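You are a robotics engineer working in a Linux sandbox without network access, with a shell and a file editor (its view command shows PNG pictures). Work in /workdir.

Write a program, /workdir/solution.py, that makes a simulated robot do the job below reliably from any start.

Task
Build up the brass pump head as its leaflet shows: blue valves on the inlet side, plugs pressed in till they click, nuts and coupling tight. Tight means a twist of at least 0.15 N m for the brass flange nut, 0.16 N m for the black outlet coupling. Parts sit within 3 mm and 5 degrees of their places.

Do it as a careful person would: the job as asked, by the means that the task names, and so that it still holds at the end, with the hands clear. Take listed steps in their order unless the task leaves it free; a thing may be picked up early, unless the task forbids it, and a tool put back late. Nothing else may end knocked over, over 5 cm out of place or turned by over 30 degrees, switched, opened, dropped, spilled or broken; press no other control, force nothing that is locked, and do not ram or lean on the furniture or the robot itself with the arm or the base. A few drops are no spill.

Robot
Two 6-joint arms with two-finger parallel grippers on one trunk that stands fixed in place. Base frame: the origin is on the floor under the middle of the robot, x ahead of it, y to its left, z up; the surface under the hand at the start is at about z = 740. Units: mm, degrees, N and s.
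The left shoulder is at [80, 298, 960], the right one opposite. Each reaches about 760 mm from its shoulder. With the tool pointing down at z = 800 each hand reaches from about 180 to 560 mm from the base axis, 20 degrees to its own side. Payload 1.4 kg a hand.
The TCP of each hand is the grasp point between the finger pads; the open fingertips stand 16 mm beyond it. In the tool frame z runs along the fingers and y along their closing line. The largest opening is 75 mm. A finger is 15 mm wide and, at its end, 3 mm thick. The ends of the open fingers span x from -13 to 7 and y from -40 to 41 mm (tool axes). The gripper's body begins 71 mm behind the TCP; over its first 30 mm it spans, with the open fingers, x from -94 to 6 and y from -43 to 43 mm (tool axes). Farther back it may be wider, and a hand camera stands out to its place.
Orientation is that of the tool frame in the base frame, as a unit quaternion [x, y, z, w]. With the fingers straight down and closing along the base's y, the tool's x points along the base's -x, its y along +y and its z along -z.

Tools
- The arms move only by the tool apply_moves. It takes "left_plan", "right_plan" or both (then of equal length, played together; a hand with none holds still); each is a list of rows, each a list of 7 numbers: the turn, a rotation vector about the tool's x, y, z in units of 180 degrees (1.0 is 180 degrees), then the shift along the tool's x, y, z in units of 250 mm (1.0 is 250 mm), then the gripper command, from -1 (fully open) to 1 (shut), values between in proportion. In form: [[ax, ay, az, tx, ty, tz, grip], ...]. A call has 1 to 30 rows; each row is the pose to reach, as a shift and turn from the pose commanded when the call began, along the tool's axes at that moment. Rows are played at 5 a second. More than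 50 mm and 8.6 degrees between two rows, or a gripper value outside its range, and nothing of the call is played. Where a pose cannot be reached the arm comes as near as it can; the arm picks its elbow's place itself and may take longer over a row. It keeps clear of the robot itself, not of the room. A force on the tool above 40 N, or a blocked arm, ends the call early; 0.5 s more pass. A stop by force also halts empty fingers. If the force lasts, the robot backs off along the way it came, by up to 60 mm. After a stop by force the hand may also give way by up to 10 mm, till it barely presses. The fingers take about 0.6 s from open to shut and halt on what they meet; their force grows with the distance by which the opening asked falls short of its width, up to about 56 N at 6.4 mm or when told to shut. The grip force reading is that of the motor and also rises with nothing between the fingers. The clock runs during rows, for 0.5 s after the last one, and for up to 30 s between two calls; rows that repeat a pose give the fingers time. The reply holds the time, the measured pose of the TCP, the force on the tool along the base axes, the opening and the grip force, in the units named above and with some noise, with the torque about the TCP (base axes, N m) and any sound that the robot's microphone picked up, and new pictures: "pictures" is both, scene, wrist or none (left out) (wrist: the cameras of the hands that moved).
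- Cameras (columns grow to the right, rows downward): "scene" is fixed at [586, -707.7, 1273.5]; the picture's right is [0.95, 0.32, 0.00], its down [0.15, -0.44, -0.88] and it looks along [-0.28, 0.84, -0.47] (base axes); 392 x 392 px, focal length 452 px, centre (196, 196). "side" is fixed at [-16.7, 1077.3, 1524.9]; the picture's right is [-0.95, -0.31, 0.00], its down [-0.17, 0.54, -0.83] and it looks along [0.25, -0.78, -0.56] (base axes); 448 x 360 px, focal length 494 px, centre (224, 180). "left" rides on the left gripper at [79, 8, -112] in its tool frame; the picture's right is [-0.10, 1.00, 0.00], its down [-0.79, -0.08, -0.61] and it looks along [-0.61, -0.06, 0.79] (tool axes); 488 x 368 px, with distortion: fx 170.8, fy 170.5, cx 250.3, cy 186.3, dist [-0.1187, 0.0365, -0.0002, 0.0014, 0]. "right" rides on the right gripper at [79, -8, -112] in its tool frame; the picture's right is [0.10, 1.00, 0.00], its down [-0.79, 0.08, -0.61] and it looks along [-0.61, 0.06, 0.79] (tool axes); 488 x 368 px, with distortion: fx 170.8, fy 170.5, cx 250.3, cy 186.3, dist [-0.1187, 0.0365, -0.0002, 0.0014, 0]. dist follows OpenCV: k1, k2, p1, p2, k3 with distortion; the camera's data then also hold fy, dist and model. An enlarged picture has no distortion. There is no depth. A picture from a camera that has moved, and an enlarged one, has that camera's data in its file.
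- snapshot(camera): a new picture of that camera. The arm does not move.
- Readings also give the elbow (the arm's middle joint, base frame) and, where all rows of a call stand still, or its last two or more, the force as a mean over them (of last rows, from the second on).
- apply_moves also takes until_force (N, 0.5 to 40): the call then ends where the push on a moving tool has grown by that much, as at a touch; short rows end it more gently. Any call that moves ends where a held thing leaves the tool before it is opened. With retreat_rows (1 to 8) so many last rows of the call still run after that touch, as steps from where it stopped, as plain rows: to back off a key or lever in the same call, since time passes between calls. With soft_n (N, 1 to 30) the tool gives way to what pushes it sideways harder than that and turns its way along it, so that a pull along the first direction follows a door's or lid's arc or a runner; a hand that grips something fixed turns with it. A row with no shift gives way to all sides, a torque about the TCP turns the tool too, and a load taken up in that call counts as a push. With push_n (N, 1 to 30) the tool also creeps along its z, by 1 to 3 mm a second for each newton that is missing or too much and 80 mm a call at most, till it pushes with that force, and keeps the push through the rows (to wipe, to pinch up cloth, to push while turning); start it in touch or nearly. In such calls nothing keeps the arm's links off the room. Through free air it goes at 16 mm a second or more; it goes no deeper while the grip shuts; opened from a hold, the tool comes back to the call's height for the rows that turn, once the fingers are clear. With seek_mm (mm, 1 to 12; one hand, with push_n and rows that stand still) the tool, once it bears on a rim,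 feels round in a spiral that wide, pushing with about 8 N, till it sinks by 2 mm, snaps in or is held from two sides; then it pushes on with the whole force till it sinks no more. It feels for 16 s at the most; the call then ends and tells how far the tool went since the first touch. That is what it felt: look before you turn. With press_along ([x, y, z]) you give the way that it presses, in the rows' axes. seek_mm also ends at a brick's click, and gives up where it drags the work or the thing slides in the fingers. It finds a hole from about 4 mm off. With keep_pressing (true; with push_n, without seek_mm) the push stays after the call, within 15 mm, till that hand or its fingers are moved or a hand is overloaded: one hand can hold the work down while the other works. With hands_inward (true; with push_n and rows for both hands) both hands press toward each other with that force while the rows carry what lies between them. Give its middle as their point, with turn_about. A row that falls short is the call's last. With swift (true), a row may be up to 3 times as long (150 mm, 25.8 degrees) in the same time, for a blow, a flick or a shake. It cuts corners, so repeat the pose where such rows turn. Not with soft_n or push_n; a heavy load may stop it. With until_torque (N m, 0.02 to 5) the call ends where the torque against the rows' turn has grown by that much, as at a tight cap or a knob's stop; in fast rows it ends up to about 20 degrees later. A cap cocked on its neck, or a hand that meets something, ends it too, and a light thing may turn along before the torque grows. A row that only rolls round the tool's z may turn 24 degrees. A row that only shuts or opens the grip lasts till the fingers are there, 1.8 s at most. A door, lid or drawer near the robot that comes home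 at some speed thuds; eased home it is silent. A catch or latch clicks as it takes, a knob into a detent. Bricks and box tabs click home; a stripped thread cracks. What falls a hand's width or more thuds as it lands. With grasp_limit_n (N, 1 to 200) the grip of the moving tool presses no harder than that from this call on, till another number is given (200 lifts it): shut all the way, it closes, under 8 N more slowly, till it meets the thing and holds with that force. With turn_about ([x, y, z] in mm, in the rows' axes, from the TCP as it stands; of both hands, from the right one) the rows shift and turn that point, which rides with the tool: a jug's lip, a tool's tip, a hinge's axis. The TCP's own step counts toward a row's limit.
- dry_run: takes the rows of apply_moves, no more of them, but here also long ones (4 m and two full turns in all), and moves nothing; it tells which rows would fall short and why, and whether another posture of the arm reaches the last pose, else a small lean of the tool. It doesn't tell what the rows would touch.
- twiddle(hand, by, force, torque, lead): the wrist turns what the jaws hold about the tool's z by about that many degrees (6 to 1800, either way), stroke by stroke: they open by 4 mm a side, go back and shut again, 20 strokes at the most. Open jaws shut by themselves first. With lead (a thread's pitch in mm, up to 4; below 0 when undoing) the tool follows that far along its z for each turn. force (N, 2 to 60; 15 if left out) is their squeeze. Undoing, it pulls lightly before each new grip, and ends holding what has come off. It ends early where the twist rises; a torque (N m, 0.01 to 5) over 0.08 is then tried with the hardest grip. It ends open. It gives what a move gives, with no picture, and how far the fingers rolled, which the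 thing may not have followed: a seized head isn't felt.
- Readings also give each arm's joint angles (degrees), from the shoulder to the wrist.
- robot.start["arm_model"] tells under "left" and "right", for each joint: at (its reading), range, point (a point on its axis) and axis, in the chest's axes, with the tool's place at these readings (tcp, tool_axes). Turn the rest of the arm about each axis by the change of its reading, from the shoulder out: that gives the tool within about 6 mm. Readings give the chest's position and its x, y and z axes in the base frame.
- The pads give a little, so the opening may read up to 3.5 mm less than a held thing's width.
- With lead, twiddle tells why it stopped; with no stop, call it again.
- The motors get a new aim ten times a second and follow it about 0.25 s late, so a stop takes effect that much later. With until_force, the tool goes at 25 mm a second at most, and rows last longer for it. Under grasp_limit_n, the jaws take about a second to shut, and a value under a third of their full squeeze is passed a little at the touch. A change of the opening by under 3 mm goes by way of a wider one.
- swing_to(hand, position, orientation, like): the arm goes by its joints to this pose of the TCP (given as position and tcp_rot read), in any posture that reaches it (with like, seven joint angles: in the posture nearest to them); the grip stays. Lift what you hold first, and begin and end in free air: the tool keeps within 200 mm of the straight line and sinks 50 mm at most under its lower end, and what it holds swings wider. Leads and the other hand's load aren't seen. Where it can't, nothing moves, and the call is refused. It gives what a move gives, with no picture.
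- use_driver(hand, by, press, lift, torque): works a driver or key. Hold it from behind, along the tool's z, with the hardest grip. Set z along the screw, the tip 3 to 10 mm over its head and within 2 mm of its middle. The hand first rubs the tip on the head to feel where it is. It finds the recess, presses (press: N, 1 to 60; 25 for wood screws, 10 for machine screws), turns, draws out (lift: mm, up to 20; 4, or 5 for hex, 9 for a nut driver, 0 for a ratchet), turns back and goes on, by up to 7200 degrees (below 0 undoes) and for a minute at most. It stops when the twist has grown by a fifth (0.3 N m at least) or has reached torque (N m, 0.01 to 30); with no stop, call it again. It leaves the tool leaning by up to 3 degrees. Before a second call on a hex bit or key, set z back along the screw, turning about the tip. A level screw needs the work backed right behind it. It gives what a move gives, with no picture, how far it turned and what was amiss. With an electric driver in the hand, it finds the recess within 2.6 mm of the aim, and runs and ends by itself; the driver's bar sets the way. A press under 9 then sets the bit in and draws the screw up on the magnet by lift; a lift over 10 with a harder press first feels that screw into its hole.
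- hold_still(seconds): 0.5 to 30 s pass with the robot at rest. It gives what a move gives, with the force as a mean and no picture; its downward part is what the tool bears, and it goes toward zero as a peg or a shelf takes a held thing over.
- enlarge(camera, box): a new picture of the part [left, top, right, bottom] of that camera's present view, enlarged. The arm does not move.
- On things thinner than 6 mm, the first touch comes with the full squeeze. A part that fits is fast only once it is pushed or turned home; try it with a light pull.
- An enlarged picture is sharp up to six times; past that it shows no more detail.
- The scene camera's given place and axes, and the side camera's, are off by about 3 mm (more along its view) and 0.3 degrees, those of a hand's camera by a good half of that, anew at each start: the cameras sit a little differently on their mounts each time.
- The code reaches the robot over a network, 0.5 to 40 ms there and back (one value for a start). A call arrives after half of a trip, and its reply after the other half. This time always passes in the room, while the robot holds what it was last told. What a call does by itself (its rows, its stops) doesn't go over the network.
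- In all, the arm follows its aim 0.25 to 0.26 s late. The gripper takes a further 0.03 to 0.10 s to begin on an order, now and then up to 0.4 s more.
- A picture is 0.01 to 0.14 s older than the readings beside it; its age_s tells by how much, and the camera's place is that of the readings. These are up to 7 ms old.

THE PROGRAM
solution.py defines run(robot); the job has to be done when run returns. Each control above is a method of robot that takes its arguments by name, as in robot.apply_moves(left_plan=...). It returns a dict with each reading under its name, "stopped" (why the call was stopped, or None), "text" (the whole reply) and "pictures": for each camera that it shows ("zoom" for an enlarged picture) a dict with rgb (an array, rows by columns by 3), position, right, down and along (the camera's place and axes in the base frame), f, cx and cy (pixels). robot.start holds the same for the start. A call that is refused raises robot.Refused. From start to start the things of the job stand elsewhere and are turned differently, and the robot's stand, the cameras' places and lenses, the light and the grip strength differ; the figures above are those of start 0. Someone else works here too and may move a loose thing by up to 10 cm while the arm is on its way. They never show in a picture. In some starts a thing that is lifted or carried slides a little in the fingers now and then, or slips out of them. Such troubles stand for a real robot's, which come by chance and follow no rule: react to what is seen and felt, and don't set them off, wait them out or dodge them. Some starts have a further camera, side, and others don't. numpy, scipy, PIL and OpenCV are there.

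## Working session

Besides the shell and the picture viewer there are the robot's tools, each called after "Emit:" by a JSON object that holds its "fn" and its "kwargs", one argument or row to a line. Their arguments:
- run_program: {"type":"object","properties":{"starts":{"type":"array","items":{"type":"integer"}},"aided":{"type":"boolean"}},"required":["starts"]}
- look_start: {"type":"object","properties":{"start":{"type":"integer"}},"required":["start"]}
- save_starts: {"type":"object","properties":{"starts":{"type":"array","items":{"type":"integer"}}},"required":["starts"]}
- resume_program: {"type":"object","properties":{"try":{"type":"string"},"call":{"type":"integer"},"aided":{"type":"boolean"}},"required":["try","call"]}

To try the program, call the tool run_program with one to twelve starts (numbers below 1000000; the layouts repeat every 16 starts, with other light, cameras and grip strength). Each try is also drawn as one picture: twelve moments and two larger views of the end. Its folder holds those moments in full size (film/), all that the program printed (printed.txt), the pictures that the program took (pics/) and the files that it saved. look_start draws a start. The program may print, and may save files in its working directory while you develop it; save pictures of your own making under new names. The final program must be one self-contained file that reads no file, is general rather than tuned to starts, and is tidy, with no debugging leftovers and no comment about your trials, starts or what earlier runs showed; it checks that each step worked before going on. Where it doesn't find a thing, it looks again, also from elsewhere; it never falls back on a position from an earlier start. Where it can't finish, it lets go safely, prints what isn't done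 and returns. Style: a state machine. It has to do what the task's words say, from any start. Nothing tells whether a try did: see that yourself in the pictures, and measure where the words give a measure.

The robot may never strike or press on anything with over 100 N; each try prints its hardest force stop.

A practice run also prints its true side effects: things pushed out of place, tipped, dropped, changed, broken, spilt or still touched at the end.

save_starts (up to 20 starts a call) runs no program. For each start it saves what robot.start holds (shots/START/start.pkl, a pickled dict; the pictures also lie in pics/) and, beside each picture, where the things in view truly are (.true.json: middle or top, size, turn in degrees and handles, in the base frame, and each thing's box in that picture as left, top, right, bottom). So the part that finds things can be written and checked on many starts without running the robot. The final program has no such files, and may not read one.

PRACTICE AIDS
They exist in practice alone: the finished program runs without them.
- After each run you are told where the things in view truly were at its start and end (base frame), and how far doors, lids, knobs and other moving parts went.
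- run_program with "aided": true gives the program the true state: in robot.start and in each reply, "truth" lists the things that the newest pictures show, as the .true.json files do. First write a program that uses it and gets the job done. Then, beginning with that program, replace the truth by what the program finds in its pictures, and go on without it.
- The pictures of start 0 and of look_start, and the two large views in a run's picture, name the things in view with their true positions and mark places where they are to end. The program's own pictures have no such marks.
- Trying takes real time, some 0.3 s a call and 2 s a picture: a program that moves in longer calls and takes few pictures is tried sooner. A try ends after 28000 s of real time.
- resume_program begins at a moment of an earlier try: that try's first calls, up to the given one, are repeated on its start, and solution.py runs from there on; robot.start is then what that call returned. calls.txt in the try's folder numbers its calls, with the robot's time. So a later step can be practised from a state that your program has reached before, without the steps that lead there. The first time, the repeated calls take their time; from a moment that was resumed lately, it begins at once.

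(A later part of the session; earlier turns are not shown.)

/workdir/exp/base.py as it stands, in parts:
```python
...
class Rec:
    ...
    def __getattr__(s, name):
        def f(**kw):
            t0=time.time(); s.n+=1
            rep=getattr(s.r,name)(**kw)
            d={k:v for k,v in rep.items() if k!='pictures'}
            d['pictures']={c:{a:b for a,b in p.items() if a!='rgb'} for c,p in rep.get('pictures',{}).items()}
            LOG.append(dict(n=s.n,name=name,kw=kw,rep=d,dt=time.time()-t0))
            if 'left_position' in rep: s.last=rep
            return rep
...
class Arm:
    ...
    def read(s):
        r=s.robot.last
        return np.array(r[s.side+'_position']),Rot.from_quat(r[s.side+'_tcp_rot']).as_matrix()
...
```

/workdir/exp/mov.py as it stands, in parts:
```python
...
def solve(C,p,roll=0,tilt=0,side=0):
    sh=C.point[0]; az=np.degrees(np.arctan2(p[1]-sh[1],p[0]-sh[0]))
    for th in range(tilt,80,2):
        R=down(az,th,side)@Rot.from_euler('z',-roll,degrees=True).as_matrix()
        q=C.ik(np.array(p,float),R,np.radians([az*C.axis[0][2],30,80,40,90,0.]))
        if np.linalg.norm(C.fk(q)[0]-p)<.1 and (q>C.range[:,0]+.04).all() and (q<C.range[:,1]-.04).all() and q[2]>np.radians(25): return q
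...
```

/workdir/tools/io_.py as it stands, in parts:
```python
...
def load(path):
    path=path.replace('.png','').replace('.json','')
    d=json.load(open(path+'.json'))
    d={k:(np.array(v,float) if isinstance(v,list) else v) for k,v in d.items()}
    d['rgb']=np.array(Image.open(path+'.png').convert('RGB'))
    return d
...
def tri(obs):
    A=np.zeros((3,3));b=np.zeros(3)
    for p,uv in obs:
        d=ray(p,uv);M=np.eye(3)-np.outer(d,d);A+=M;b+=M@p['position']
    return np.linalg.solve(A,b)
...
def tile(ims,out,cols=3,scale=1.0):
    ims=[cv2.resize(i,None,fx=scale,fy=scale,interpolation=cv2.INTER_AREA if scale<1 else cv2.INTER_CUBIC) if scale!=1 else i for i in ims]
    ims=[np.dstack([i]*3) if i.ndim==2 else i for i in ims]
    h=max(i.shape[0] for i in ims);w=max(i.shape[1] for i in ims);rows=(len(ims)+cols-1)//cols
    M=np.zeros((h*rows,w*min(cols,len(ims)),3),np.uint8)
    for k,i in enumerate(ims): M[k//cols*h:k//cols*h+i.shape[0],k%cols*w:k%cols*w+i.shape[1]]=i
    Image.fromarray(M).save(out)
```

View /workdir/view/a.png

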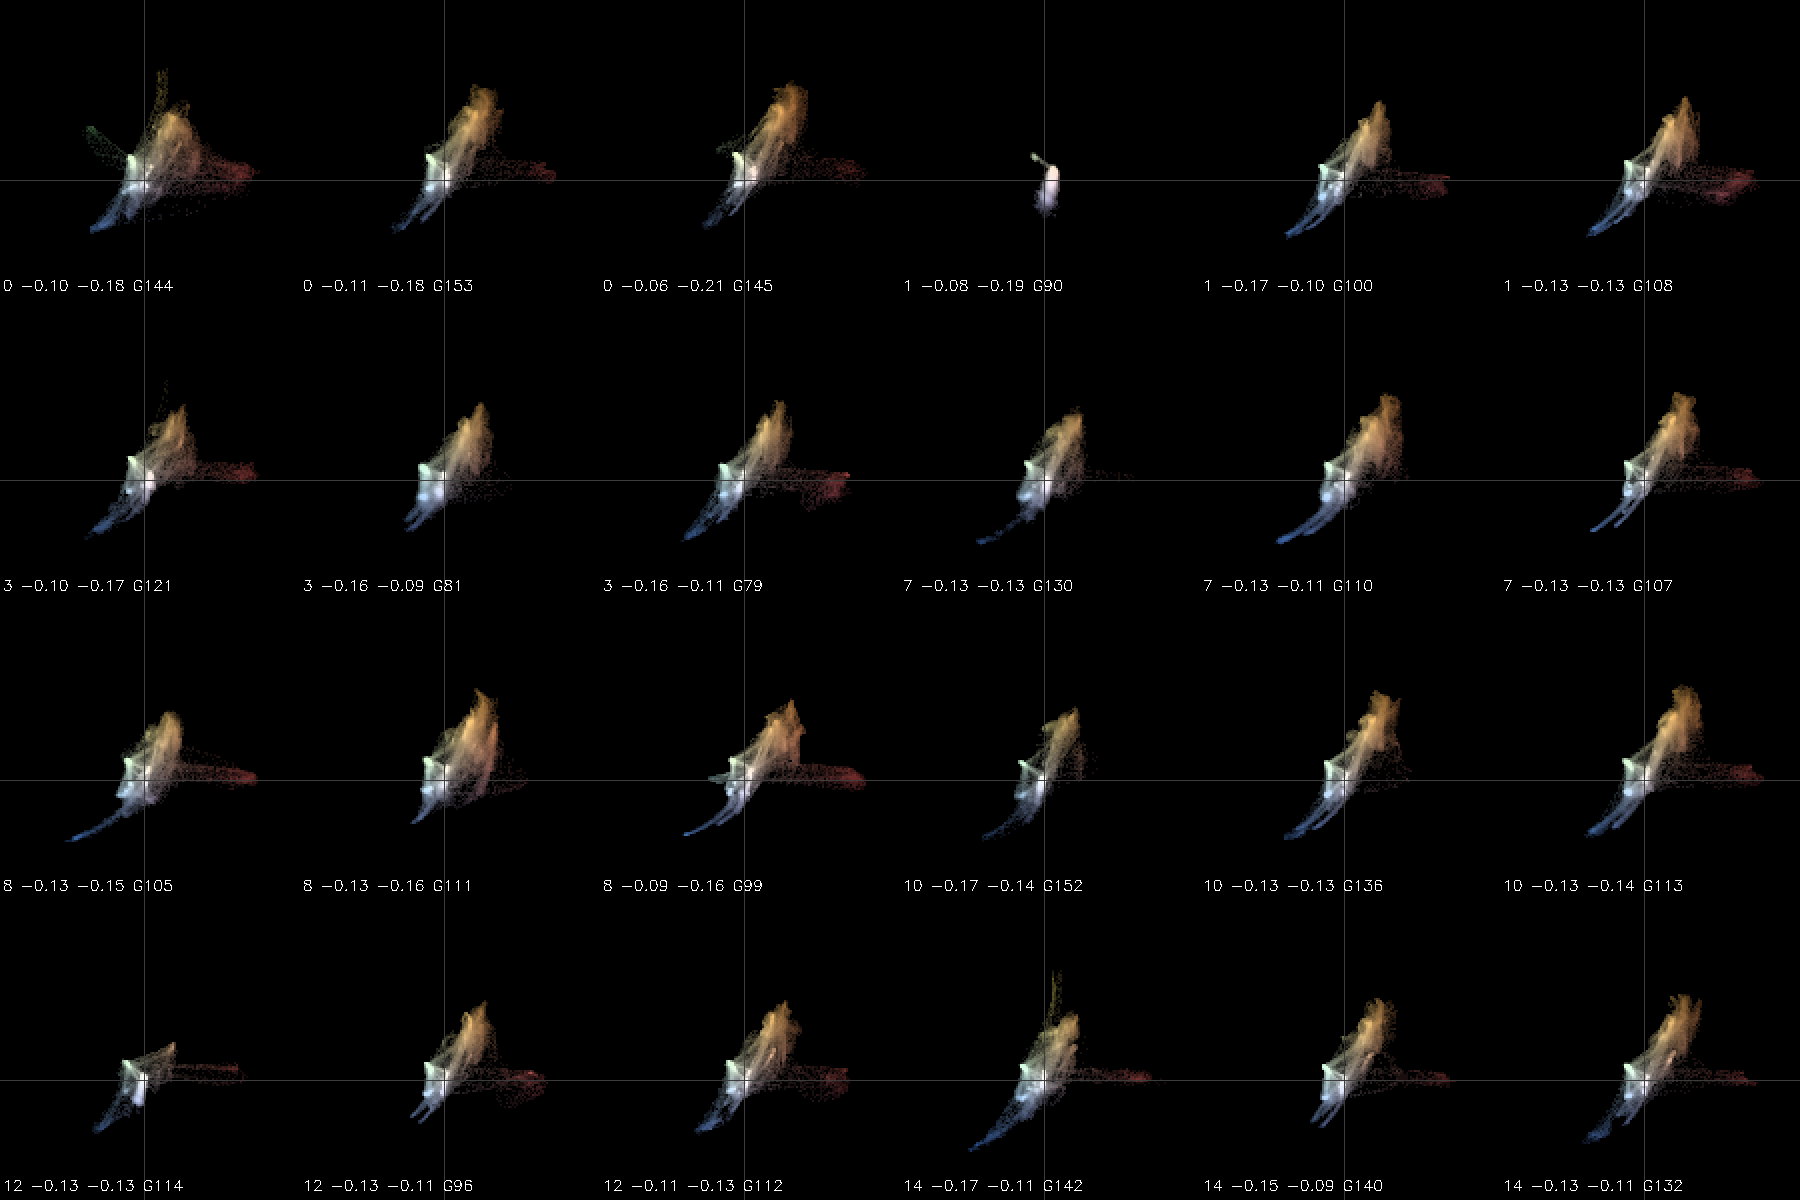

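```bash
cd /workdir; mkdir -p src; cat > src/a_geometry.py <<'E'
import math
from dataclasses import dataclass, field

import cv2
import numpy as np
from scipy.spatial.transform import Rotation

# ----------------------------------------------------------------------------------------------
# Geometry. Lengths are in mm; a twist is a shift and a rotation vector (radians).
# ----------------------------------------------------------------------------------------------

X, Y, Z = np.eye(3)
DEG = math.pi / 180
norm = np.linalg.norm


def unit(v):
    return v / (norm(v, axis=-1, keepdims=True) + 1e-12)


def turn(rotvec):
    return Rotation.from_rotvec(rotvec).as_matrix()


def rotvec(R):
    return Rotation.from_matrix(R).as_rotvec()


def skew(v):
    return np.array([[0, -v[2], v[1]], [v[2], 0, -v[0]], [-v[1], v[0], 0]])


def wrap(angle, period=2 * math.pi):
    return (angle + period / 2) % period - period / 2


def ring(n, start=0.0):
    angles = start + np.arange(n) * 2 * math.pi / n
    return np.c_[np.cos(angles), np.sin(angles), np.zeros(n)]


def spread(shift, angle):
    """Covariance of a twist from its deviations in mm and degrees (one number or three each)."""
    return np.diag(np.r_[np.ones(3) * shift, np.ones(3) * angle * DEG] ** 2)


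class Pose:
    """A rigid placement; pose @ other chains two of them or moves points."""

    def __init__(self, p=(0, 0, 0), R=None):
        self.p = np.array(p, float)
        self.R = np.eye(3) if R is None else np.array(R, float)

    def __matmul__(self, other):
        if isinstance(other, Pose):
            return Pose(self.R @ other.p + self.p, self.R @ other.R)
        return np.asarray(other) @ self.R.T + self.p

    @property
    def inv(self):
        return Pose(-self.p @ self.R, self.R.T)

    @property
    def adjoint(self):
        """Turns a twist in this pose's own axes into one in the outer axes."""
        return np.block([[self.R, skew(self.p) @ self.R], [np.zeros((3, 3)), self.R]])

    def shifted(self, shift):
        return Pose(self.p + shift, self.R)

    def twisted(self, twist):
        return self @ Pose(twist[:3], turn(twist[3:]))

    def twist_to(self, other):
        return np.r_[(other.p - self.p) @ self.R, rotvec(self.R.T @ other.R)]
E
cat > src/b_shapes.py <<'E'
# ----------------------------------------------------------------------------------------------
# Shapes of the pump head, its parts and the gripper
# ----------------------------------------------------------------------------------------------

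MAT, PLATE, BRASS, RED, BLUE, BLACK, STEEL, WOOD, ANY = range(9)
FACETS = 16


class Round:
    """An upright cylinder or cone stump. 'lines' names its sharp edges: top, bottom, side."""

    def __init__(self, stuff, z0, z1, r0, r1=None, at=(0, 0), lines="tbs", holes=()):
        self.stuff, self.z0, self.z1, self.lines, self.holes = stuff, z0, z1, lines, holes
        self.r0, self.r1, self.at = r0, r0 if r1 is None else r1, np.r_[at, 0.0]
        self.slope = (self.r0 - self.r1) / (z1 - z0)
        inset = math.cos(math.pi / FACETS)
        sides = ring(FACETS) + self.slope * inset * Z
        self.normals = np.r_[sides, [Z, -Z]]
        self.offsets = np.r_[sides @ (self.at + z0 * Z) + r0 * inset, z1, -z0]
        self.corners = self.at + np.r_[ring(FACETS) * r0 + z0 * Z, ring(FACETS) * self.r1 + z1 * Z]

    def edges(self, eye, step):
        if "t" in self.lines:
            yield circle_samples(self.at + self.z1 * Z, self.r1, step)
        if "b" in self.lines:
            yield circle_samples(self.at + self.z0 * Z, self.r0, step)
        to_eye = eye - self.at
        cosine = (self.r0 - self.slope * (eye[2] - self.z0)) / (norm(to_eye[:2]) + 1e-9)
        if "s" in self.lines and abs(cosine) < 1:
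            for sign in (-1, 1):
                out = ring(1, math.atan2(to_eye[1], to_eye[0]) + sign * math.acos(cosine))[0]
                yield line_samples(self.at + out * self.r0 + self.z0 * Z,
                                   self.at + out * self.r1 + self.z1 * Z, step)


class Prism:
    """An upright prism over a convex outline that runs anticlockwise."""

    def __init__(self, stuff, z0, z1, outline, lines="tbs", holes=()):
        self.stuff, self.z0, self.z1, self.lines, self.holes = stuff, z0, z1, lines, holes
        self.outline = np.c_[np.array(outline, float)[:, :2], np.zeros(len(outline))]
        sides = unit(np.cross(np.roll(self.outline, -1, 0) - self.outline, Z))
        repeat = np.arange(FACETS) % len(sides)
        self.normals = np.r_[sides[repeat], [Z, -Z]]
        self.offsets = np.r_[(sides * self.outline).sum(1)[repeat], z1, -z0]
        self.corners = np.r_[self.outline + z0 * Z, self.outline + z1 * Z]

    def edges(self, eye, step):
        for a, b in zip(self.outline, np.roll(self.outline, -1, 0)):
            if "t" in self.lines:
                yield line_samples(a + self.z1 * Z, b + self.z1 * Z, step)
            if "b" in self.lines:
                yield line_samples(a + self.z0 * Z, b + self.z0 * Z, step)
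            if "s" in self.lines:
                yield line_samples(a + self.z0 * Z, a + self.z1 * Z, step)


def box(stuff, x0, x1, y0, y1, z0, z1, **more):
    return Prism(stuff, z0, z1, [(x0, y0), (x1, y0), (x1, y1), (x0, y1)], **more)


def circle_samples(centre, radius, step):
    out = ring(max(10, round(2 * math.pi * radius / step)))
    return centre + radius * out, np.cross(Z, out)


def line_samples(a, b, step):
    n = max(1, round(norm(b - a) / step))
    return a + np.outer((np.arange(n) + 0.5) / n, b - a), np.tile(unit(b - a), (n, 1))


class Shape:
    """A union of convex solids."""

    def __init__(self, solids):
        self.solids = solids
        self.normals = np.array([s.normals for s in solids], np.float32)
        self.offsets = np.array([s.offsets for s in solids], np.float32)
        self.stuffs = np.array([s.stuff for s in solids])
        self.centres = np.array([s.corners.mean(0) for s in solids])
        self.radii = np.array([norm(s.corners - s.corners.mean(0), axis=1).max() for s in solids])
        self.corners = np.concatenate([s.corners for s in solids])
        self.middle = (self.corners.min(0) + self.corners.max(0)) / 2
        self.radius = norm(self.corners - self.middle, axis=1).max()
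        self.height = self.corners[:, 2].max()

    def edges(self, eye, step):
        """Points on the sharp edges and on the outline as seen from eye, with their tangents."""
        found = [e for s in self.solids for e in s.edges(eye, step)]
        found += [circle_samples(np.array([x, y, s.z1]), r, step * 0.7)
                  for s in self.solids for x, y, r in s.holes]
        return tuple(np.concatenate(column) for column in zip(*found))

    def cast(self, eye, rays):
        """Distance and stuff of the first hit of each unit ray; inf and MAT where there is none."""
        to_centres = self.centres - eye
        miss = (to_centres ** 2).sum(1) - (rays @ to_centres.T) ** 2
        ray, solid = np.nonzero(miss < self.radii ** 2)
        rate = np.einsum("nk,npk->np", rays[ray].astype(np.float32), self.normals[solid]) + 1e-9
        reach = (self.offsets - self.normals @ eye)[solid] / rate
        enter = np.where(rate < 0, reach, 0).max(1, initial=0)
        leave = np.where(rate > 0, reach, np.inf).min(1, initial=np.inf)
        hits = np.full(miss.shape, np.inf)
        hits[ray, solid] = np.where(enter < leave, enter, np.inf)
        distance = hits.min(1)
        return distance, np.where(np.isfinite(distance), self.stuffs[hits.argmin(1)], MAT)


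# The head's frame lies on the mat under the middle of the six ports, with x from the inlet row to
# the outlet row and the threaded outlet towards -y.
ROW_X, PORT_Y, STUD_Y, OUTLET_Y = 27.0, 43.0, 76.0, -127.0
PORT_TOP, STUD_TOP, OUTLET_TOP = 58.0, 90.0, 78.0
PORTS = [(x, y) for x in (-ROW_X, ROW_X) for y in (-PORT_Y, 0.0, PORT_Y)]
STUDS = [(x, y) for x in (-ROW_X, ROW_X) for y in (-STUD_Y, STUD_Y)]
HP = dict(rx=27, py=43, sy=76, oy=-127, pt=58, st=90, ot=78, plx=70.5, ply0=-159, ply1=121, plz=9, bx=47, by=92, bz=36,
          kx=16.5, ky=-146, kz=42, pr=17, pi=13, pb=20.5, sr=4, br=10, bt=50, orr=12, oi=10, cr=15, ct=55, boltx=60.5, bolty0=-149, bolty1=111, boltz=15, clx=59, cly=75, clz=24, boltr=5.5)


def head_shape(P=HP):
    s = [box(PLATE, -P['plx'], P['plx'], P['ply0'], P['ply1'], 0, P['plz']),
         box(BRASS, -P['bx'], P['bx'], -P['by'], P['by'], P['plz'], P['bz']),
         box(BRASS, -P['kx'], P['kx'], P['ky'], -P['by'], P['plz'], P['kz']),
         box(ANY, -13, 13, P['by'], 116, P['plz'], 38, lines=""),
         Round(BRASS, P['kz'], P['ct'], P['cr'], at=(0, P['oy']), lines="ts"),
         Round(BRASS, P['ct'], P['ot'], P['orr'], at=(0, P['oy']), lines="ts", holes=[(0, P['oy'], P['oi'])])]
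    for sx in (-1, 1):
        x = sx * P['rx']
        s.append(box(ANY, sx * (P['bx'] - 2) - 3, sx * (P['bx'] - 2) + 3, -64, 64, 13, P['bz'] + 1, lines=""))
        for y in (-P['py'], 0, P['py']):
            s += [Round(BRASS, P['bz'], 49, P['pb'], P['pr'] + 1, at=(x, y), lines=""),
                  Round(BRASS, 49, P['pt'], P['pr'], at=(x, y), lines="ts", holes=[(x, y, P['pi'])])]
        for sy in (-1, 1):
            s += [Round(BRASS, P['bz'], P['bt'], P['br'], at=(x, sy * P['sy']), lines="ts"),
                  Round(STEEL, P['bt'], P['st'], P['sr'], at=(x, sy * P['sy']), lines="ts"),
                  box(BLACK, sx * 56 - 11, sx * 56 + 11, sy * 75 - 8, sy * 75 + 8, P['plz'], 19, lines=""),
                  Round(STEEL, 19, P['clz'], P['boltr'], at=(sx * P['clx'], sy * P['cly']), lines="t"),
                  Round(STEEL, P['plz'], P['boltz'], P['boltr'], at=(sx * P['boltx'], P['bolty0'] if sy < 0 else P['bolty1']), lines="t")]
    return Shape(s)


HEAD = head_shape()

# One finger in the tool's frame as two convex pieces; y counts outwards from its pad.
TIP = 16.0
FINGER = [np.array([(x, y, z) for z, x0, x1, thick in levels for x in (x0, x1) for y in (0, thick)], float)
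          for levels in ([(TIP, -7, 7, 3), (-14, -36, 7, 8)],
                         [(-14, -36, 7, 8), (-55, -85, 8, 22), (-72, -96, 8, 24)])]
PALM = np.array([(x, y, z) for x in (-96, 8) for y in (-46, 46) for z in (-62, -200)], float)


def gripper_pieces(width):
    """Corners of the gripper's convex pieces in the tool's frame."""
    return [(piece + Y * width / 2) * [1, side, 1] for piece in FINGER for side in (-1, 1)] + [PALM]
E
cat > src/c_vision.py <<'E'
# ----------------------------------------------------------------------------------------------
# Seeing: colours are sorted into stuffs, and shapes are fitted first to those, then to edges
# ----------------------------------------------------------------------------------------------


def above(value, limit, softness):
    return 0.5 + 0.5 * np.tanh((value - limit) / softness)


class View:
    """An undistorted picture; pose is where its camera is believed to be."""

    def __init__(self, picture, pose=None):
        axes = np.c_[picture["right"], picture["down"], picture["along"]]
        self.pose = pose or Pose(picture["position"], turn(rotvec(axes)))
        self.f, self.centre = picture["f"], np.array([picture["cx"], picture["cy"]])
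        self.rgb = np.asarray(picture["rgb"], np.float32)
        self.size = np.array(self.rgb.shape[1::-1])
        self.tone = np.log(cv2.GaussianBlur(self.rgb, (0, 0), 0.7) + 60)
        self.hidden = np.zeros(self.rgb.shape[:2], np.uint8)
        self.stuff = self._sort_colours()

    def _sort_colours(self):
        """How well each pixel suits each stuff, with the green mat as the white balance."""
        r, g, b = np.moveaxis(np.log(cv2.GaussianBlur(self.rgb, (0, 0), 1.0) + 8), 2, 0)
        green, warm = g - (r + b) / 2, (r - b) / 2
        on_mat = (abs(green - 0.13) < 0.04) & (abs(warm) < 0.11)
        mat_green, mat_light = 0.13, math.log(110)
        if on_mat.mean() > 0.03:
            mat_green, mat_light = np.median(green[on_mat]), np.median(g[on_mat])
            warm = warm - np.median(warm[on_mat])
        greenish = above(green, mat_green * 0.55, 0.02)
        cool, hot = above(-warm, 0.085, 0.03), above(warm, 0.11, 0.04)
        blue, red = above(-warm, 0.25, 0.05), above(-green, 0.14, 0.05) * hot
        yellow = above(green, 0.1 * warm, 0.03)
        grey = (1 - greenish) * (1 - hot) * above(warm, -0.12, 0.03)
        return np.dstack([greenish * (1 - cool) * (1 - hot), cool * (1 - blue) * above(green, -0.025, 0.02),
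                          hot * yellow, red, blue, grey * above(mat_light - g, -0.35, 0.15), grey,
                          hot * (1 - yellow) * (1 - red), np.zeros_like(g)]).astype(np.float32)

    def pixels(self, points):
        """Pixels of points given in the camera's frame."""
        return points[..., :2] / np.maximum(points[..., 2:], 1.0) * self.f + self.centre

    def rays(self, pixels):
        flat = (pixels - self.centre) / self.f
        return unit(np.concatenate([flat, np.ones_like(flat[..., :1])], -1))

    def on_level(self, pixels, z):
        """The points at height z that these pixels show."""
        rays = self.rays(np.asarray(pixels, float)) @ self.pose.R.T
        return self.pose.p + rays * (z - self.pose.p[2]) / np.minimum(rays[..., 2:], -1e-3)

    def hide(self, corners, margin=3.0):
        """Leaves out what a convex body (in the camera's frame) covers."""
        hull = cv2.convexHull(np.clip(self.pixels(corners), -8000, 8000).astype(np.int32))
        cv2.fillConvexPoly(self.hidden, hull, 1)
        width = round(2 * margin * self.f / max(corners[:, 2].max(), 100.0))
        cv2.polylines(self.hidden, [hull], True, 1, max(1, width))

    def index(self, pixels, border=0):
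        """Row and column of pixels, and whether the picture shows them."""
        at = np.rint(pixels).astype(int)
        inside = ((at >= border) & (at < self.size - border)).all(-1)
        at = np.clip(at, 0, self.size - 1)
        return at[..., 1], at[..., 0], inside & (self.hidden[at[..., 1], at[..., 0]] == 0)


@dataclass
class Fit:
    """A shape's pose in a camera's frame, what the picture told of it, and how well it suits."""
    pose: Pose
    information: np.ndarray
    pull: np.ndarray
    support: float
    count: int


def probes(view, shape, pose, count=700, rim=6.0):
    """Points on a shape and just outside its outline, with the stuff that each should show."""
    eye = pose.inv.p
    ahead = unit(shape.middle - eye)
    across = np.linalg.svd(ahead[None])[2][1:]
    to_corners = shape.corners - eye
    flat = np.clip(to_corners @ across.T / np.maximum(to_corners @ ahead, 1.0)[:, None], -1.5, 1.5)
    depth = norm(shape.middle - eye)
    middle, size, angle = cv2.minAreaRect(flat.astype(np.float32))
    size = np.array(size) + 2 * rim / depth
    step = math.sqrt(size.prod() / count)
    grid = np.stack(np.meshgrid(*(np.linspace(-s / 2, s / 2, round(s / step)) for s in size)), -1)
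    rays = unit(ahead + (grid.reshape(-1, 2) @ turn(Z * angle * DEG)[:2, :2].T + middle) @ across)
    distance, stuff = shape.cast(eye, rays)
    return eye + rays * np.where(np.isfinite(distance), distance, depth)[:, None], stuff


def colour_scores(view, pose, twists, points, stuff):
    """For each twist of the pose, how well the probes show their stuffs, from -1 to 1."""
    moved = points @ (pose.R @ turn(twists[:, 3:])).transpose(0, 2, 1) + (pose @ twists[:, :3])[:, None]
    row, column, shown = view.index(view.pixels(moved))
    outside = stuff == MAT
    main = np.bincount(stuff[~outside], minlength=ANY)[:ANY].argmax()
    suits = np.where(outside, view.stuff[row, column, MAT] - view.stuff[row, column, main],
                     2 * view.stuff[row, column, stuff] - 1) * shown
    inside = ~outside & (stuff != ANY)
    return suits @ (0.6 * inside / max(inside.sum(), 1) + 0.4 * outside / max(outside.sum(), 1))


def fit_colours(view, shape, pose, covariance, rounds=7, samples=160):
    """Searches round a pose for the one whose colours suit best; gives it with its score."""
    random = np.random.default_rng(0)
    scale = np.linalg.cholesky(covariance)
    mean, root, best = np.zeros(6), np.eye(6), np.zeros(6)
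    for k in range(rounds):
        if k in (0, rounds // 2):
            points, stuff = probes(view, shape, pose.twisted(scale @ mean))
        tries = np.r_[[best, mean], mean + random.standard_normal((samples * (1 if k else 3), 6)) @ root.T]
        scores = colour_scores(view, pose, tries @ scale.T, points, stuff)
        order = np.argsort(0.002 * (tries ** 2).sum(1) - scores)
        elite = tries[order[:samples // 8]]
        best, mean = elite[0], elite.mean(0)
        root = np.linalg.cholesky(1.2 * np.cov(elite.T) + 0.1 * root @ root.T)
    return pose.twisted(scale @ mean), scores[order[0]]


def visible_edges(view, shape, pose):
    """Edge points that the picture should show, their normals in it, and the stuff on each side."""
    eye = pose.inv.p
    step = max(4 * norm(shape.middle - eye) / view.f, shape.radius / 55)
    points, tangents = shape.edges(eye, min(step, shape.radius / 8))
    seen = pose @ points
    keep = view.index(view.pixels(seen), 4)[2] & (seen[:, 2] > 20)
    keep[keep] = shape.cast(eye, unit(points[keep] - eye))[0] > norm(points[keep] - eye, axis=1) - 0.8
    points, tangents = points[keep], tangents[keep]
    pixels = view.pixels(pose @ points)
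    along = unit(view.pixels(pose @ (points + 0.1 * tangents)) - pixels)
    normals = np.c_[-along[:, 1], along[:, 0]]
    aside = normals * np.maximum(2.0, 0.8 * view.f / seen[keep, 2:])
    sides = [shape.cast(eye, view.rays(pixels + s * aside) @ pose.R)[1] for s in (-1, 1)]
    return points, pixels, normals, sides


def edge_candidates(view, pixels, normals, sides, reach, most=4):
    """Offsets along each normal at which the picture has a likely edge, and their weights."""
    offsets = np.arange(-reach - 1, reach + 1.1, 0.5)
    line = pixels[:, None] + normals[:, None] * offsets[:, None]
    along = np.c_[normals[:, 1], -normals[:, 0]][:, None]
    tone = sum(cv2.remap(view.tone, (line + along * t).astype(np.float32), None, cv2.INTER_CUBIC,
                         borderMode=cv2.BORDER_REPLICATE) for t in (-1.5, 0, 1.5)) / 3
    slope = np.gradient(tone, 0.5, axis=1)
    grey = slope.mean(2, keepdims=True)
    strength = norm(grey + 2 * (slope - grey), axis=2)
    before, here, after = strength[:, :-2], strength[:, 1:-1], strength[:, 2:]
    place = offsets[1:-1] + 0.25 * (after - before) / np.maximum(2 * here - before - after, 1e-6)
    near, far = (view.index(line[:, 1:-1] + normals[:, None] * s)[:2] for s in (-2.5, 2.5))
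    a, b = sides[0][:, None], sides[1][:, None]
    change = view.stuff[(*near, a)] - view.stuff[(*far, a)] + view.stuff[(*far, b)] - view.stuff[(*near, b)]
    suits = np.where(a == b, 0.6, 0.15 + np.clip(change, 0, 0.85))
    weight = ((here > before) & (here >= after)) * suits * here ** 2 / (here ** 2 + 0.06 ** 2)
    top = np.argsort(-weight, axis=1)[:, :most]
    return np.clip(np.take_along_axis(place, top, 1), -99, 99), np.take_along_axis(weight, top, 1)


def fit_edges(view, shape, start, prior, covariance, widths=((5, 3, 2, 1.5), (1.5, 1, 1))):
    """Draws a shape's edges onto the picture's, from the pose start and held by a prior."""
    pose, stiffness = start, np.linalg.inv(covariance)
    for stage in widths:
        points, pixels, normals, sides = visible_edges(view, shape, pose)
        if len(points) < 12:
            return Fit(start, np.zeros((6, 6)), np.zeros(6), 0.0, 0)
        places, weights = edge_candidates(view, pixels, normals, sides, 2.5 * stage[0])
        seen = pose @ points
        push = np.c_[normals, -(normals * seen[:, :2]).sum(1) / seen[:, 2]] * view.f / seen[:, 2:] @ pose.R
        jacobian = np.c_[push, np.cross(points, push)]
        twist, back = np.zeros(6), pose.twist_to(prior)
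        for width in np.repeat(stage, 3):
            likely = weights * np.exp(-0.5 * ((places - (jacobian @ twist)[:, None]) / width) ** 2)
            total = likely.sum(1)
            target = (likely * places).sum(1) / (total + 1e-9)
            trust = total / (total + 0.15)
            weighted = jacobian.T * trust * min(1.0, 100 / len(points)) / width
            information = weighted @ jacobian
            twist = np.linalg.solve(information + stiffness, weighted @ target + stiffness @ back)
        pose = pose.twisted(twist)
    return Fit(pose, information, weighted @ (target - jacobian @ twist), trust.mean(), len(points))
E
cat > tools/dev.py <<'E'
import sys,glob,os,time
sys.path.insert(0,'/workdir/tools')
from io_ import *
for _f in sorted(glob.glob('/workdir/src/[a-y]_*.py')): exec(compile(open(_f).read(),_f,'exec'))
def draw(view,items,im=None,scale=1):
    im=view.rgb.astype(np.uint8).copy() if im is None else im
    if scale!=1: im=cv2.resize(im,None,fx=scale,fy=scale,interpolation=cv2.INTER_CUBIC)
    for shape,pose,col in items:
        pts,pix,n,s=visible_edges(view,shape,pose)
        for p,nn in zip(pix,n):
            t=np.array([nn[1],-nn[0]])*.7
            a=((p-t+.5)*scale-.5)*16;b=((p+t+.5)*scale-.5)*16
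            cv2.line(im,(int(a[0]),int(a[1])),(int(b[0]),int(b[1])),col,1,cv2.LINE_AA,4)
    return im
def label(im,t,y=12):
    cv2.putText(im,t,(2,y),0,.42,(0,0,0),3);cv2.putText(im,t,(2,y),0,.42,(255,255,0),1); return im
PAL=np.array([[0,110,0],[70,110,160],[220,170,0],[255,0,0],[0,0,255],[0,0,0],[200,200,200],[150,70,30],[0,0,0]],np.float32)
def stuffim(view):
    s=view.stuff.copy(); s[...,STEEL]-=s[...,BLACK]*.7
    im=np.clip(s@PAL,0,255); im[view.hidden>0]=im[view.hidden>0]*.5+[60,0,60]; return im.astype(np.uint8)
def twdeg(t): return np.r_[t[:3],np.degrees(t[3:])]
def oldrun(d):
    """pictures of exp runs matched with their log entries"""
    st,LOG=pickle.load(open(d+'/log.pkl','rb')); fs=sorted(glob.glob(d+'/pics/*zoom.png')); out=[]; last=st; hist=[]
    for l in LOG:
        if 'left_position' in l['rep']: last=l['rep']; hist.append(l)
        if l['name']=='enlarge': out.append(dict(file=fs[len(out)],cam=l['kw']['camera'],rep=last,move=hist[-1] if hist else None))
    return st,out
E
cat > /tmp/a.py <<'E'
from dev import *
ims=[]; res=[]
for stn in (0,3,7,8,10,14):
    st,P=oldrun(f'runs/006_start{stn}')
    p=P[0]; v=View(load(p['file'])); t0=time.time()
    m=cv2.GaussianBlur(v.stuff[...,BRASS],(0,0),30); i=np.unravel_index(m.argmax(),m.shape)
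    c=v.on_level([i[1],i[0]],775); c[2]=740
    best=[]
    for yaw in range(0,360,45):
        pr=v.pose.inv@Pose(c,turn(Z*yaw*DEG))
        best.append(fit_colours(v,HEAD,pr,spread([20,20,1],[.2,.2,20])))
    pose,sc=max(best,key=lambda b:b[1]); w=v.pose@pose; yaw=np.arctan2(w.R[1,0],w.R[0,0])
    pr=v.pose.inv@Pose([*w.p[:2],740],turn(Z*yaw))
    f=fit_edges(v,HEAD,pose,pr,spread([10,10,4],[.3,.3,5])); w=v.pose@f.pose
    print(stn,np.array([b[1] for b in best]),f.support,f.count,w.p,np.degrees(rotvec(w.R)),time.time()-t0)
    ims+=[draw(v,[(HEAD,f.pose,(255,0,255))],scale=1.5)]
    res.append((stn,w))
tile(ims,'view/a.png',3)
E
PYTHONPATH=tools python3 /tmp/a.py
```

```text
Traceback (most recent call last):
  File "/tmp/a.py", line 1, in <module>
    from dev import *
  File "/workdir/tools/dev.py", line 3, in <module>
    from io_ import *
  File "/workdir/tools/io_.py", line 1, in <module>
    import json, numpy as np, cv2, pickle
ModuleNotFoundError: No module named 'cv2'
```

View /workdir/view/a.png

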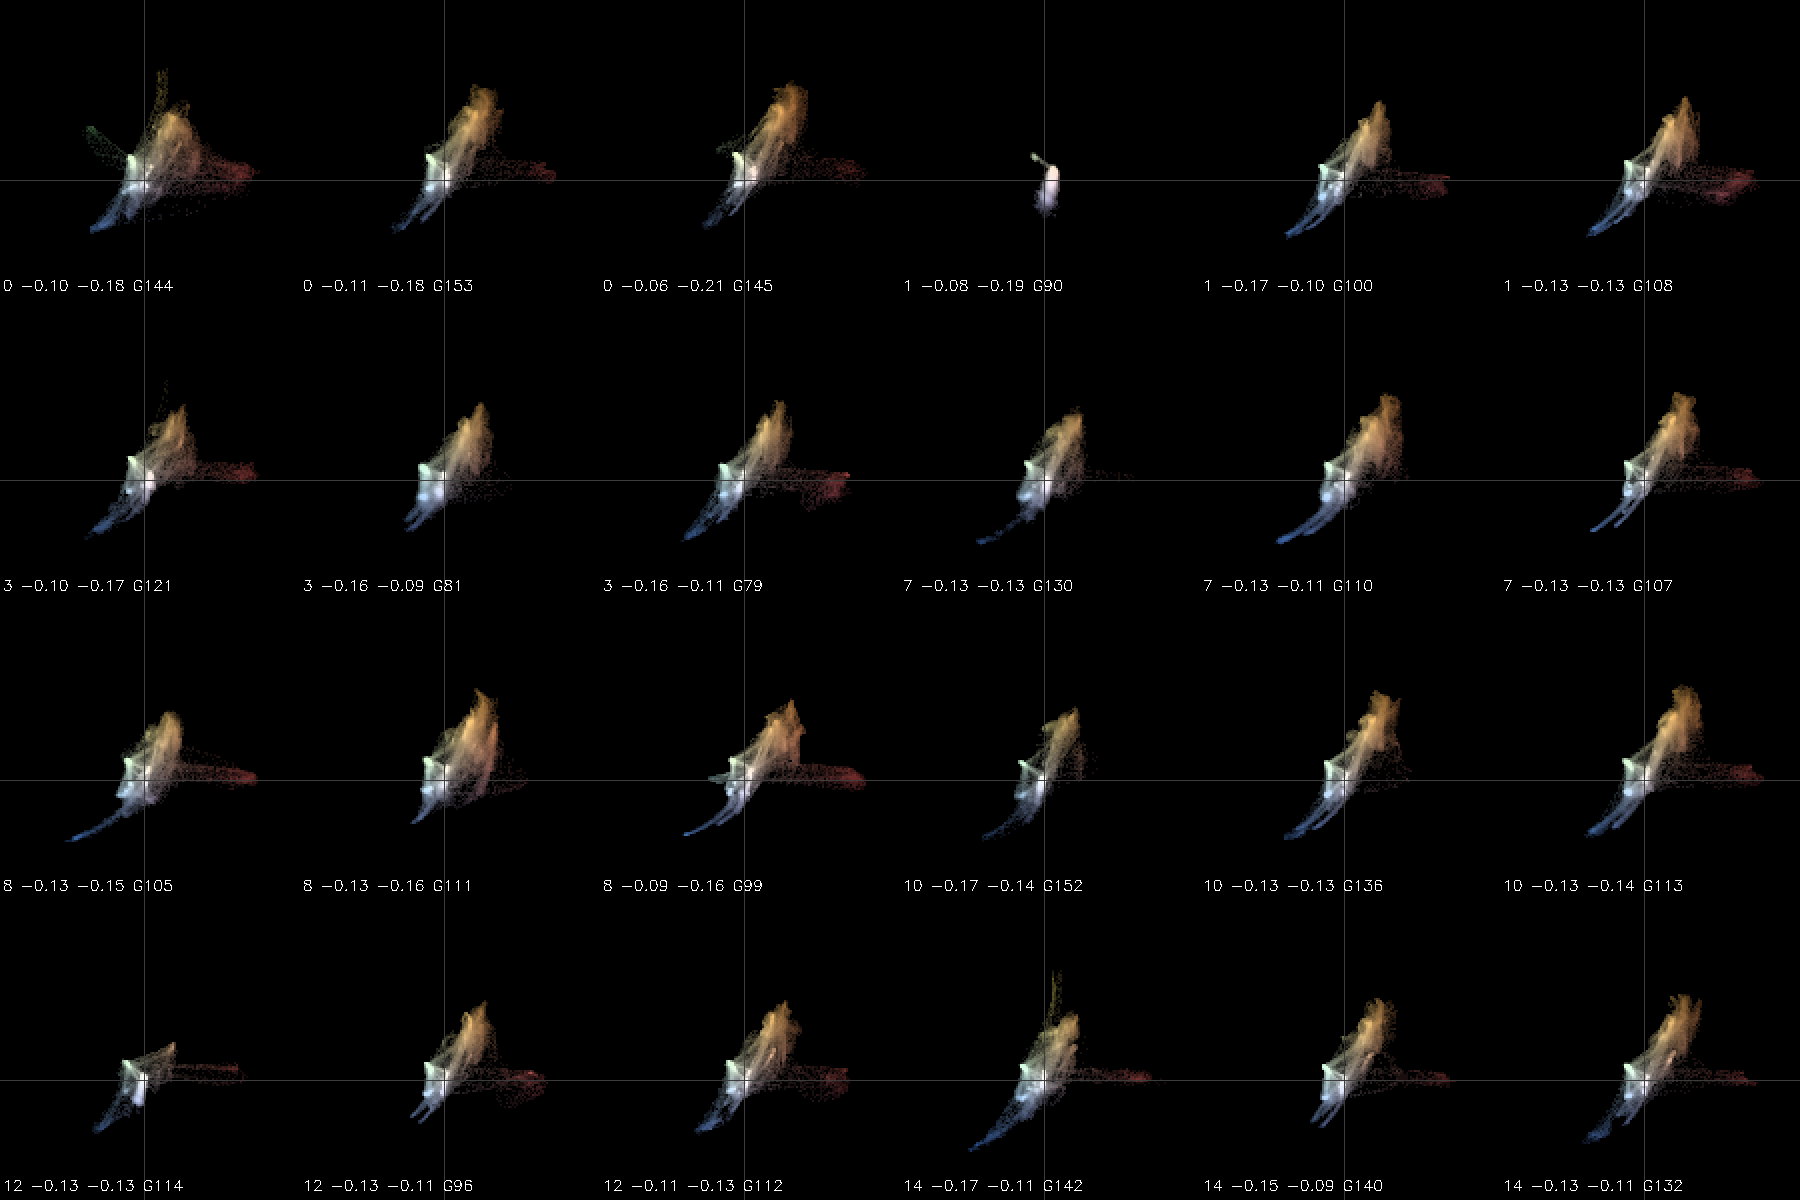

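```bash
cd /workdir; cat > py <<'E'
#!/bin/bash
cd /workdir; rm -f view/a.png; OMP_NUM_THREADS=1 OPENBLAS_NUM_THREADS=1 PYTHONPATH=$PYTHONPATH:/workdir/tools exec python3 "$@"
E
chmod +x py; ./py /tmp/a.py
```

```text
0 [0.69 0.33 0.28 0.44 0.45 0.41 0.06 0.5 ] 0.6897041411766339 1335 [404.99  30.92 741.13] [-0.01  0.26  0.06] 1.7075614929199219
3 [-0.01  0.   -0.02 -0.01  0.08  0.03 -0.02 -0.03] 0.47073202516623563 1226 [409.07 -63.27 738.17] [   0.18   -0.15 -179.82] 1.6102519035339355
7 [0.53 0.3  0.14 0.32 0.34 0.34 0.25 0.43] 0.5964177962105145 1198 [553.07 -56.93 739.34] [0.32 0.04 0.1 ] 1.056016206741333
8 [0.52 0.52 0.24 0.02 0.46 0.47 0.45 0.04] 0.6886584179012992 1232 [547.99 105.28 738.6 ] [ 0.32  0.24 45.14] 0.9601023197174072
10 [-0.01 -0.04 -0.14 -0.1  -0.07 -0.08 -0.13 -0.06] 0.31607036034207653 1258 [512.22  39.35 742.58] [ 0.08 -0.18 -0.42] 0.9524834156036377
14 [0.72 0.42 0.34 0.48 0.5  0.53 0.1  0.64] 0.7217911541377947 1143 [407.06  36.27 736.21] [-0.18 -0.1   0.37] 0.9741027355194092
```

View /workdir/view/a.png

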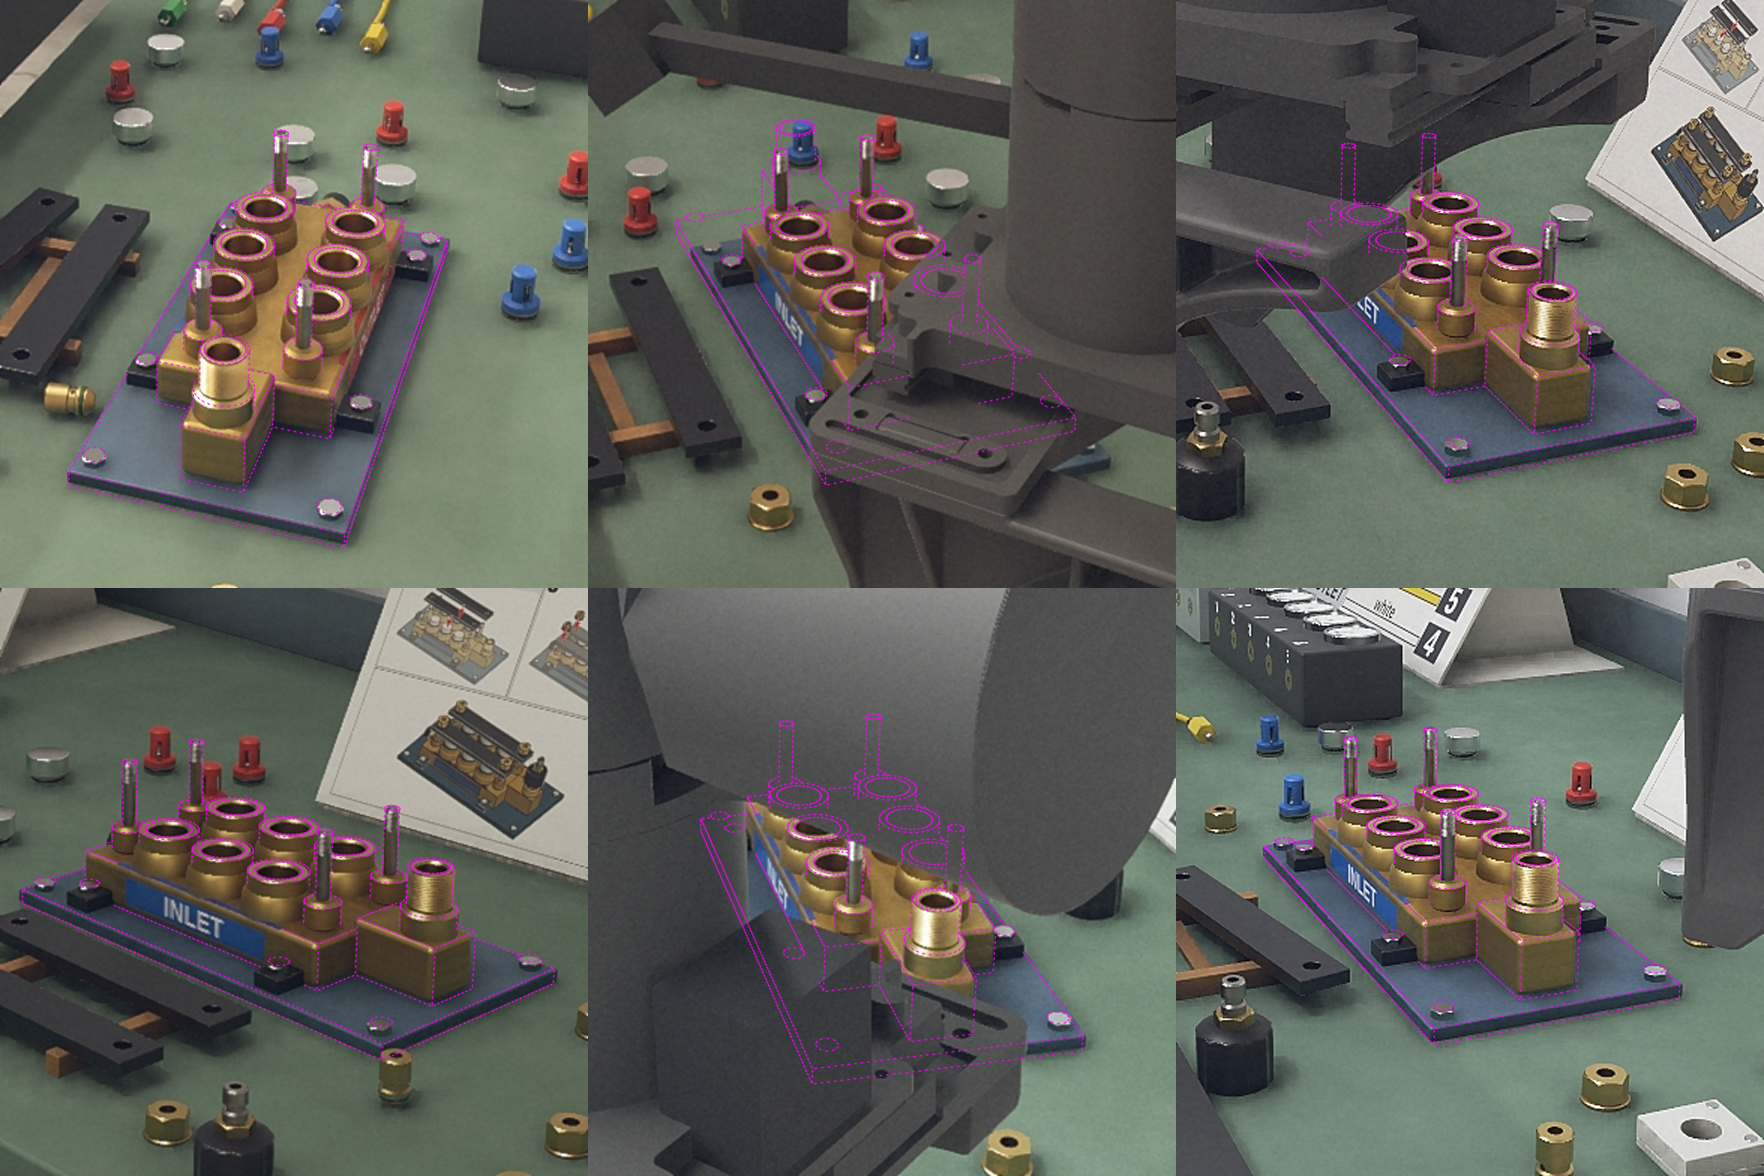

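```bash
cd /workdir; cat > /tmp/a.py <<'E'
from dev import *
from multiprocessing import Pool
def readpose(rep,s): return Pose(rep[s+'_position'],Rotation.from_quat(rep[s+'_tcp_rot']).as_matrix())
def job(stn):
    st,P=oldrun(f'runs/006_start{stn}'); cands=[]
    for p in P[:2]:
        v=View(load(p['file']))
        m=cv2.GaussianBlur(v.stuff[...,BRASS],(0,0),30); i=np.unravel_index(m.argmax(),m.shape)
        c=v.on_level([i[1],i[0]],775); c[2]=740
        pr=v.pose.inv@Pose(c,turn(Z*(45 if stn==8 else 0)*DEG))
        pose,sc=fit_colours(v,HEAD,pr,spread([20,20,1],[.2,.2,10]))
        f=fit_edges(v,HEAD,pose,pr,spread([50,50,4],[.3,.3,10])); w=v.pose@f.pose
        cands.append((f.support,w)); p['fit']=(f.pose.p,f.pose.R,f.support,f.count,sc); p['hidden']=None
    H=max(cands,key=lambda c:c[0])[1]; print(stn,[(round(c[0],2),c[1].p) for c in cands])
    ims=[]
    for p in P:
        if p['cam'] in('left','right'):
            v=View(load(p['file'])); tool=readpose(p['rep'],p['cam']); tic=v.pose.inv@tool
            for g in gripper_pieces(75): v.hide(tic@g)
            pr=v.pose.inv@H; A=(H.inv@tool).adjoint; cov=A@spread(6,3)@A.T
            pose,sc=fit_colours(v,HEAD,pr,cov)
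            f=fit_edges(v,HEAD,pose,pr,cov)
            p['fit']=(f.pose.p,f.pose.R,f.support,f.count,sc); p['hidden']=v.hidden; p['info']=f.information
            ims.append(label(draw(v,[(HEAD,f.pose,(255,0,255))]),'%.2f %.2f %d'%(sc,f.support,f.count)))
    if stn==12: tile(ims[:8]+[stuffim(v)]+ims[-3:],'view/a.png',4)
    return stn,(st,P,(H.p,H.R))
with Pool(2) as pool: D=dict(pool.map(job,(0,1,3,7,8,10,12,14)))
pickle.dump(D,open('/tmp/D.pkl','wb'))
for s in D: print(s,np.array([p['fit'][2] for p in D[s][1] if 'fit' in p]))
E
./py /tmp/a.py
```

```text
1 [(np.float64(0.17), array([ 690.62, -186.31,  740.26])), (np.float64(0.76), array([508.18,  35.04, 740.57]))]
3 [(np.float64(0.32), array([414.58, -20.19, 737.68])), (np.float64(0.77), array([407.79, -68.63, 738.12]))]
10 [(np.float64(0.32), array([511.76,  37.89, 743.45])), (np.float64(0.76), array([502.06,  37.5 , 740.31]))]
14 [(np.float64(0.72), array([407.14,  36.5 , 736.14])), (np.float64(0.74), array([404.39,  33.3 , 741.5 ]))]
0 [(np.float64(0.69), array([405.03,  30.73, 741.26])), (np.float64(0.6), array([405.78,  34.23, 738.02]))]
7 [(np.float64(0.6), array([552.88, -57.32, 739.54])), (np.float64(0.76), array([553.94, -65.08, 737.91]))]
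8 [(np.float64(0.69), array([548.  , 104.45, 738.95])), (np.float64(0.75), array([544.36,  95.71, 740.1 ]))]
12 [(np.float64(0.23), array([206.64,  61.79, 738.59])), (np.float64(0.77), array([401.09,  81.04, 740.63]))]
0 [0.69 0.6  0.7  0.7  0.68 0.7  0.68 0.67 0.66 0.75 0.71 0.73 0.69 0.68 0.72 0.7  0.75 0.7  0.72 0.72]
1 [0.17 0.76 0.69 0.72 0.74 0.7  0.56 0.68 0.69 0.78 0.69 0.71 0.75 0.76 0.71 0.7  0.74 0.71 0.71 0.72]
3 [0.32 0.77 0.74 0.71 0.72 0.73 0.71 0.71 0.72 0.72 0.73 0.69 0.67 0.67 0.69 0.65 0.69 0.68 0.67 0.7 ]
7 [0.6  0.76 0.72 0.77 0.54 0.7  0.75 0.72 0.72 0.75 0.74 0.72 0.72 0.75 0.7  0.7  0.71 0.71 0.7  0.72]
8 [0.69 0.75 0.76 0.72 0.75 0.72 0.73 0.73 0.73 0.7  0.73 0.63 0.62 0.72 0.64 0.61 0.65 0.62 0.42 0.63]
10 [0.32 0.76 0.64 0.69 0.69 0.65 0.65 0.63 0.65 0.74 0.65 0.71 0.73 0.74 0.7  0.71 0.73 0.7  0.71 0.71]
12 [0.23 0.77 0.74 0.69 0.71 0.73 0.7  0.71 0.71 0.76 0.74 0.71 0.69 0.69 0.72 0.7  0.71 0.68 0.68 0.71]
14 [0.72 0.74 0.69 0.67 0.68 0.69 0.65 0.67 0.66 0.7  0.7  0.71 0.69 0.67 0.7  0.69 0.7  0.68 0.67 0.72]
```

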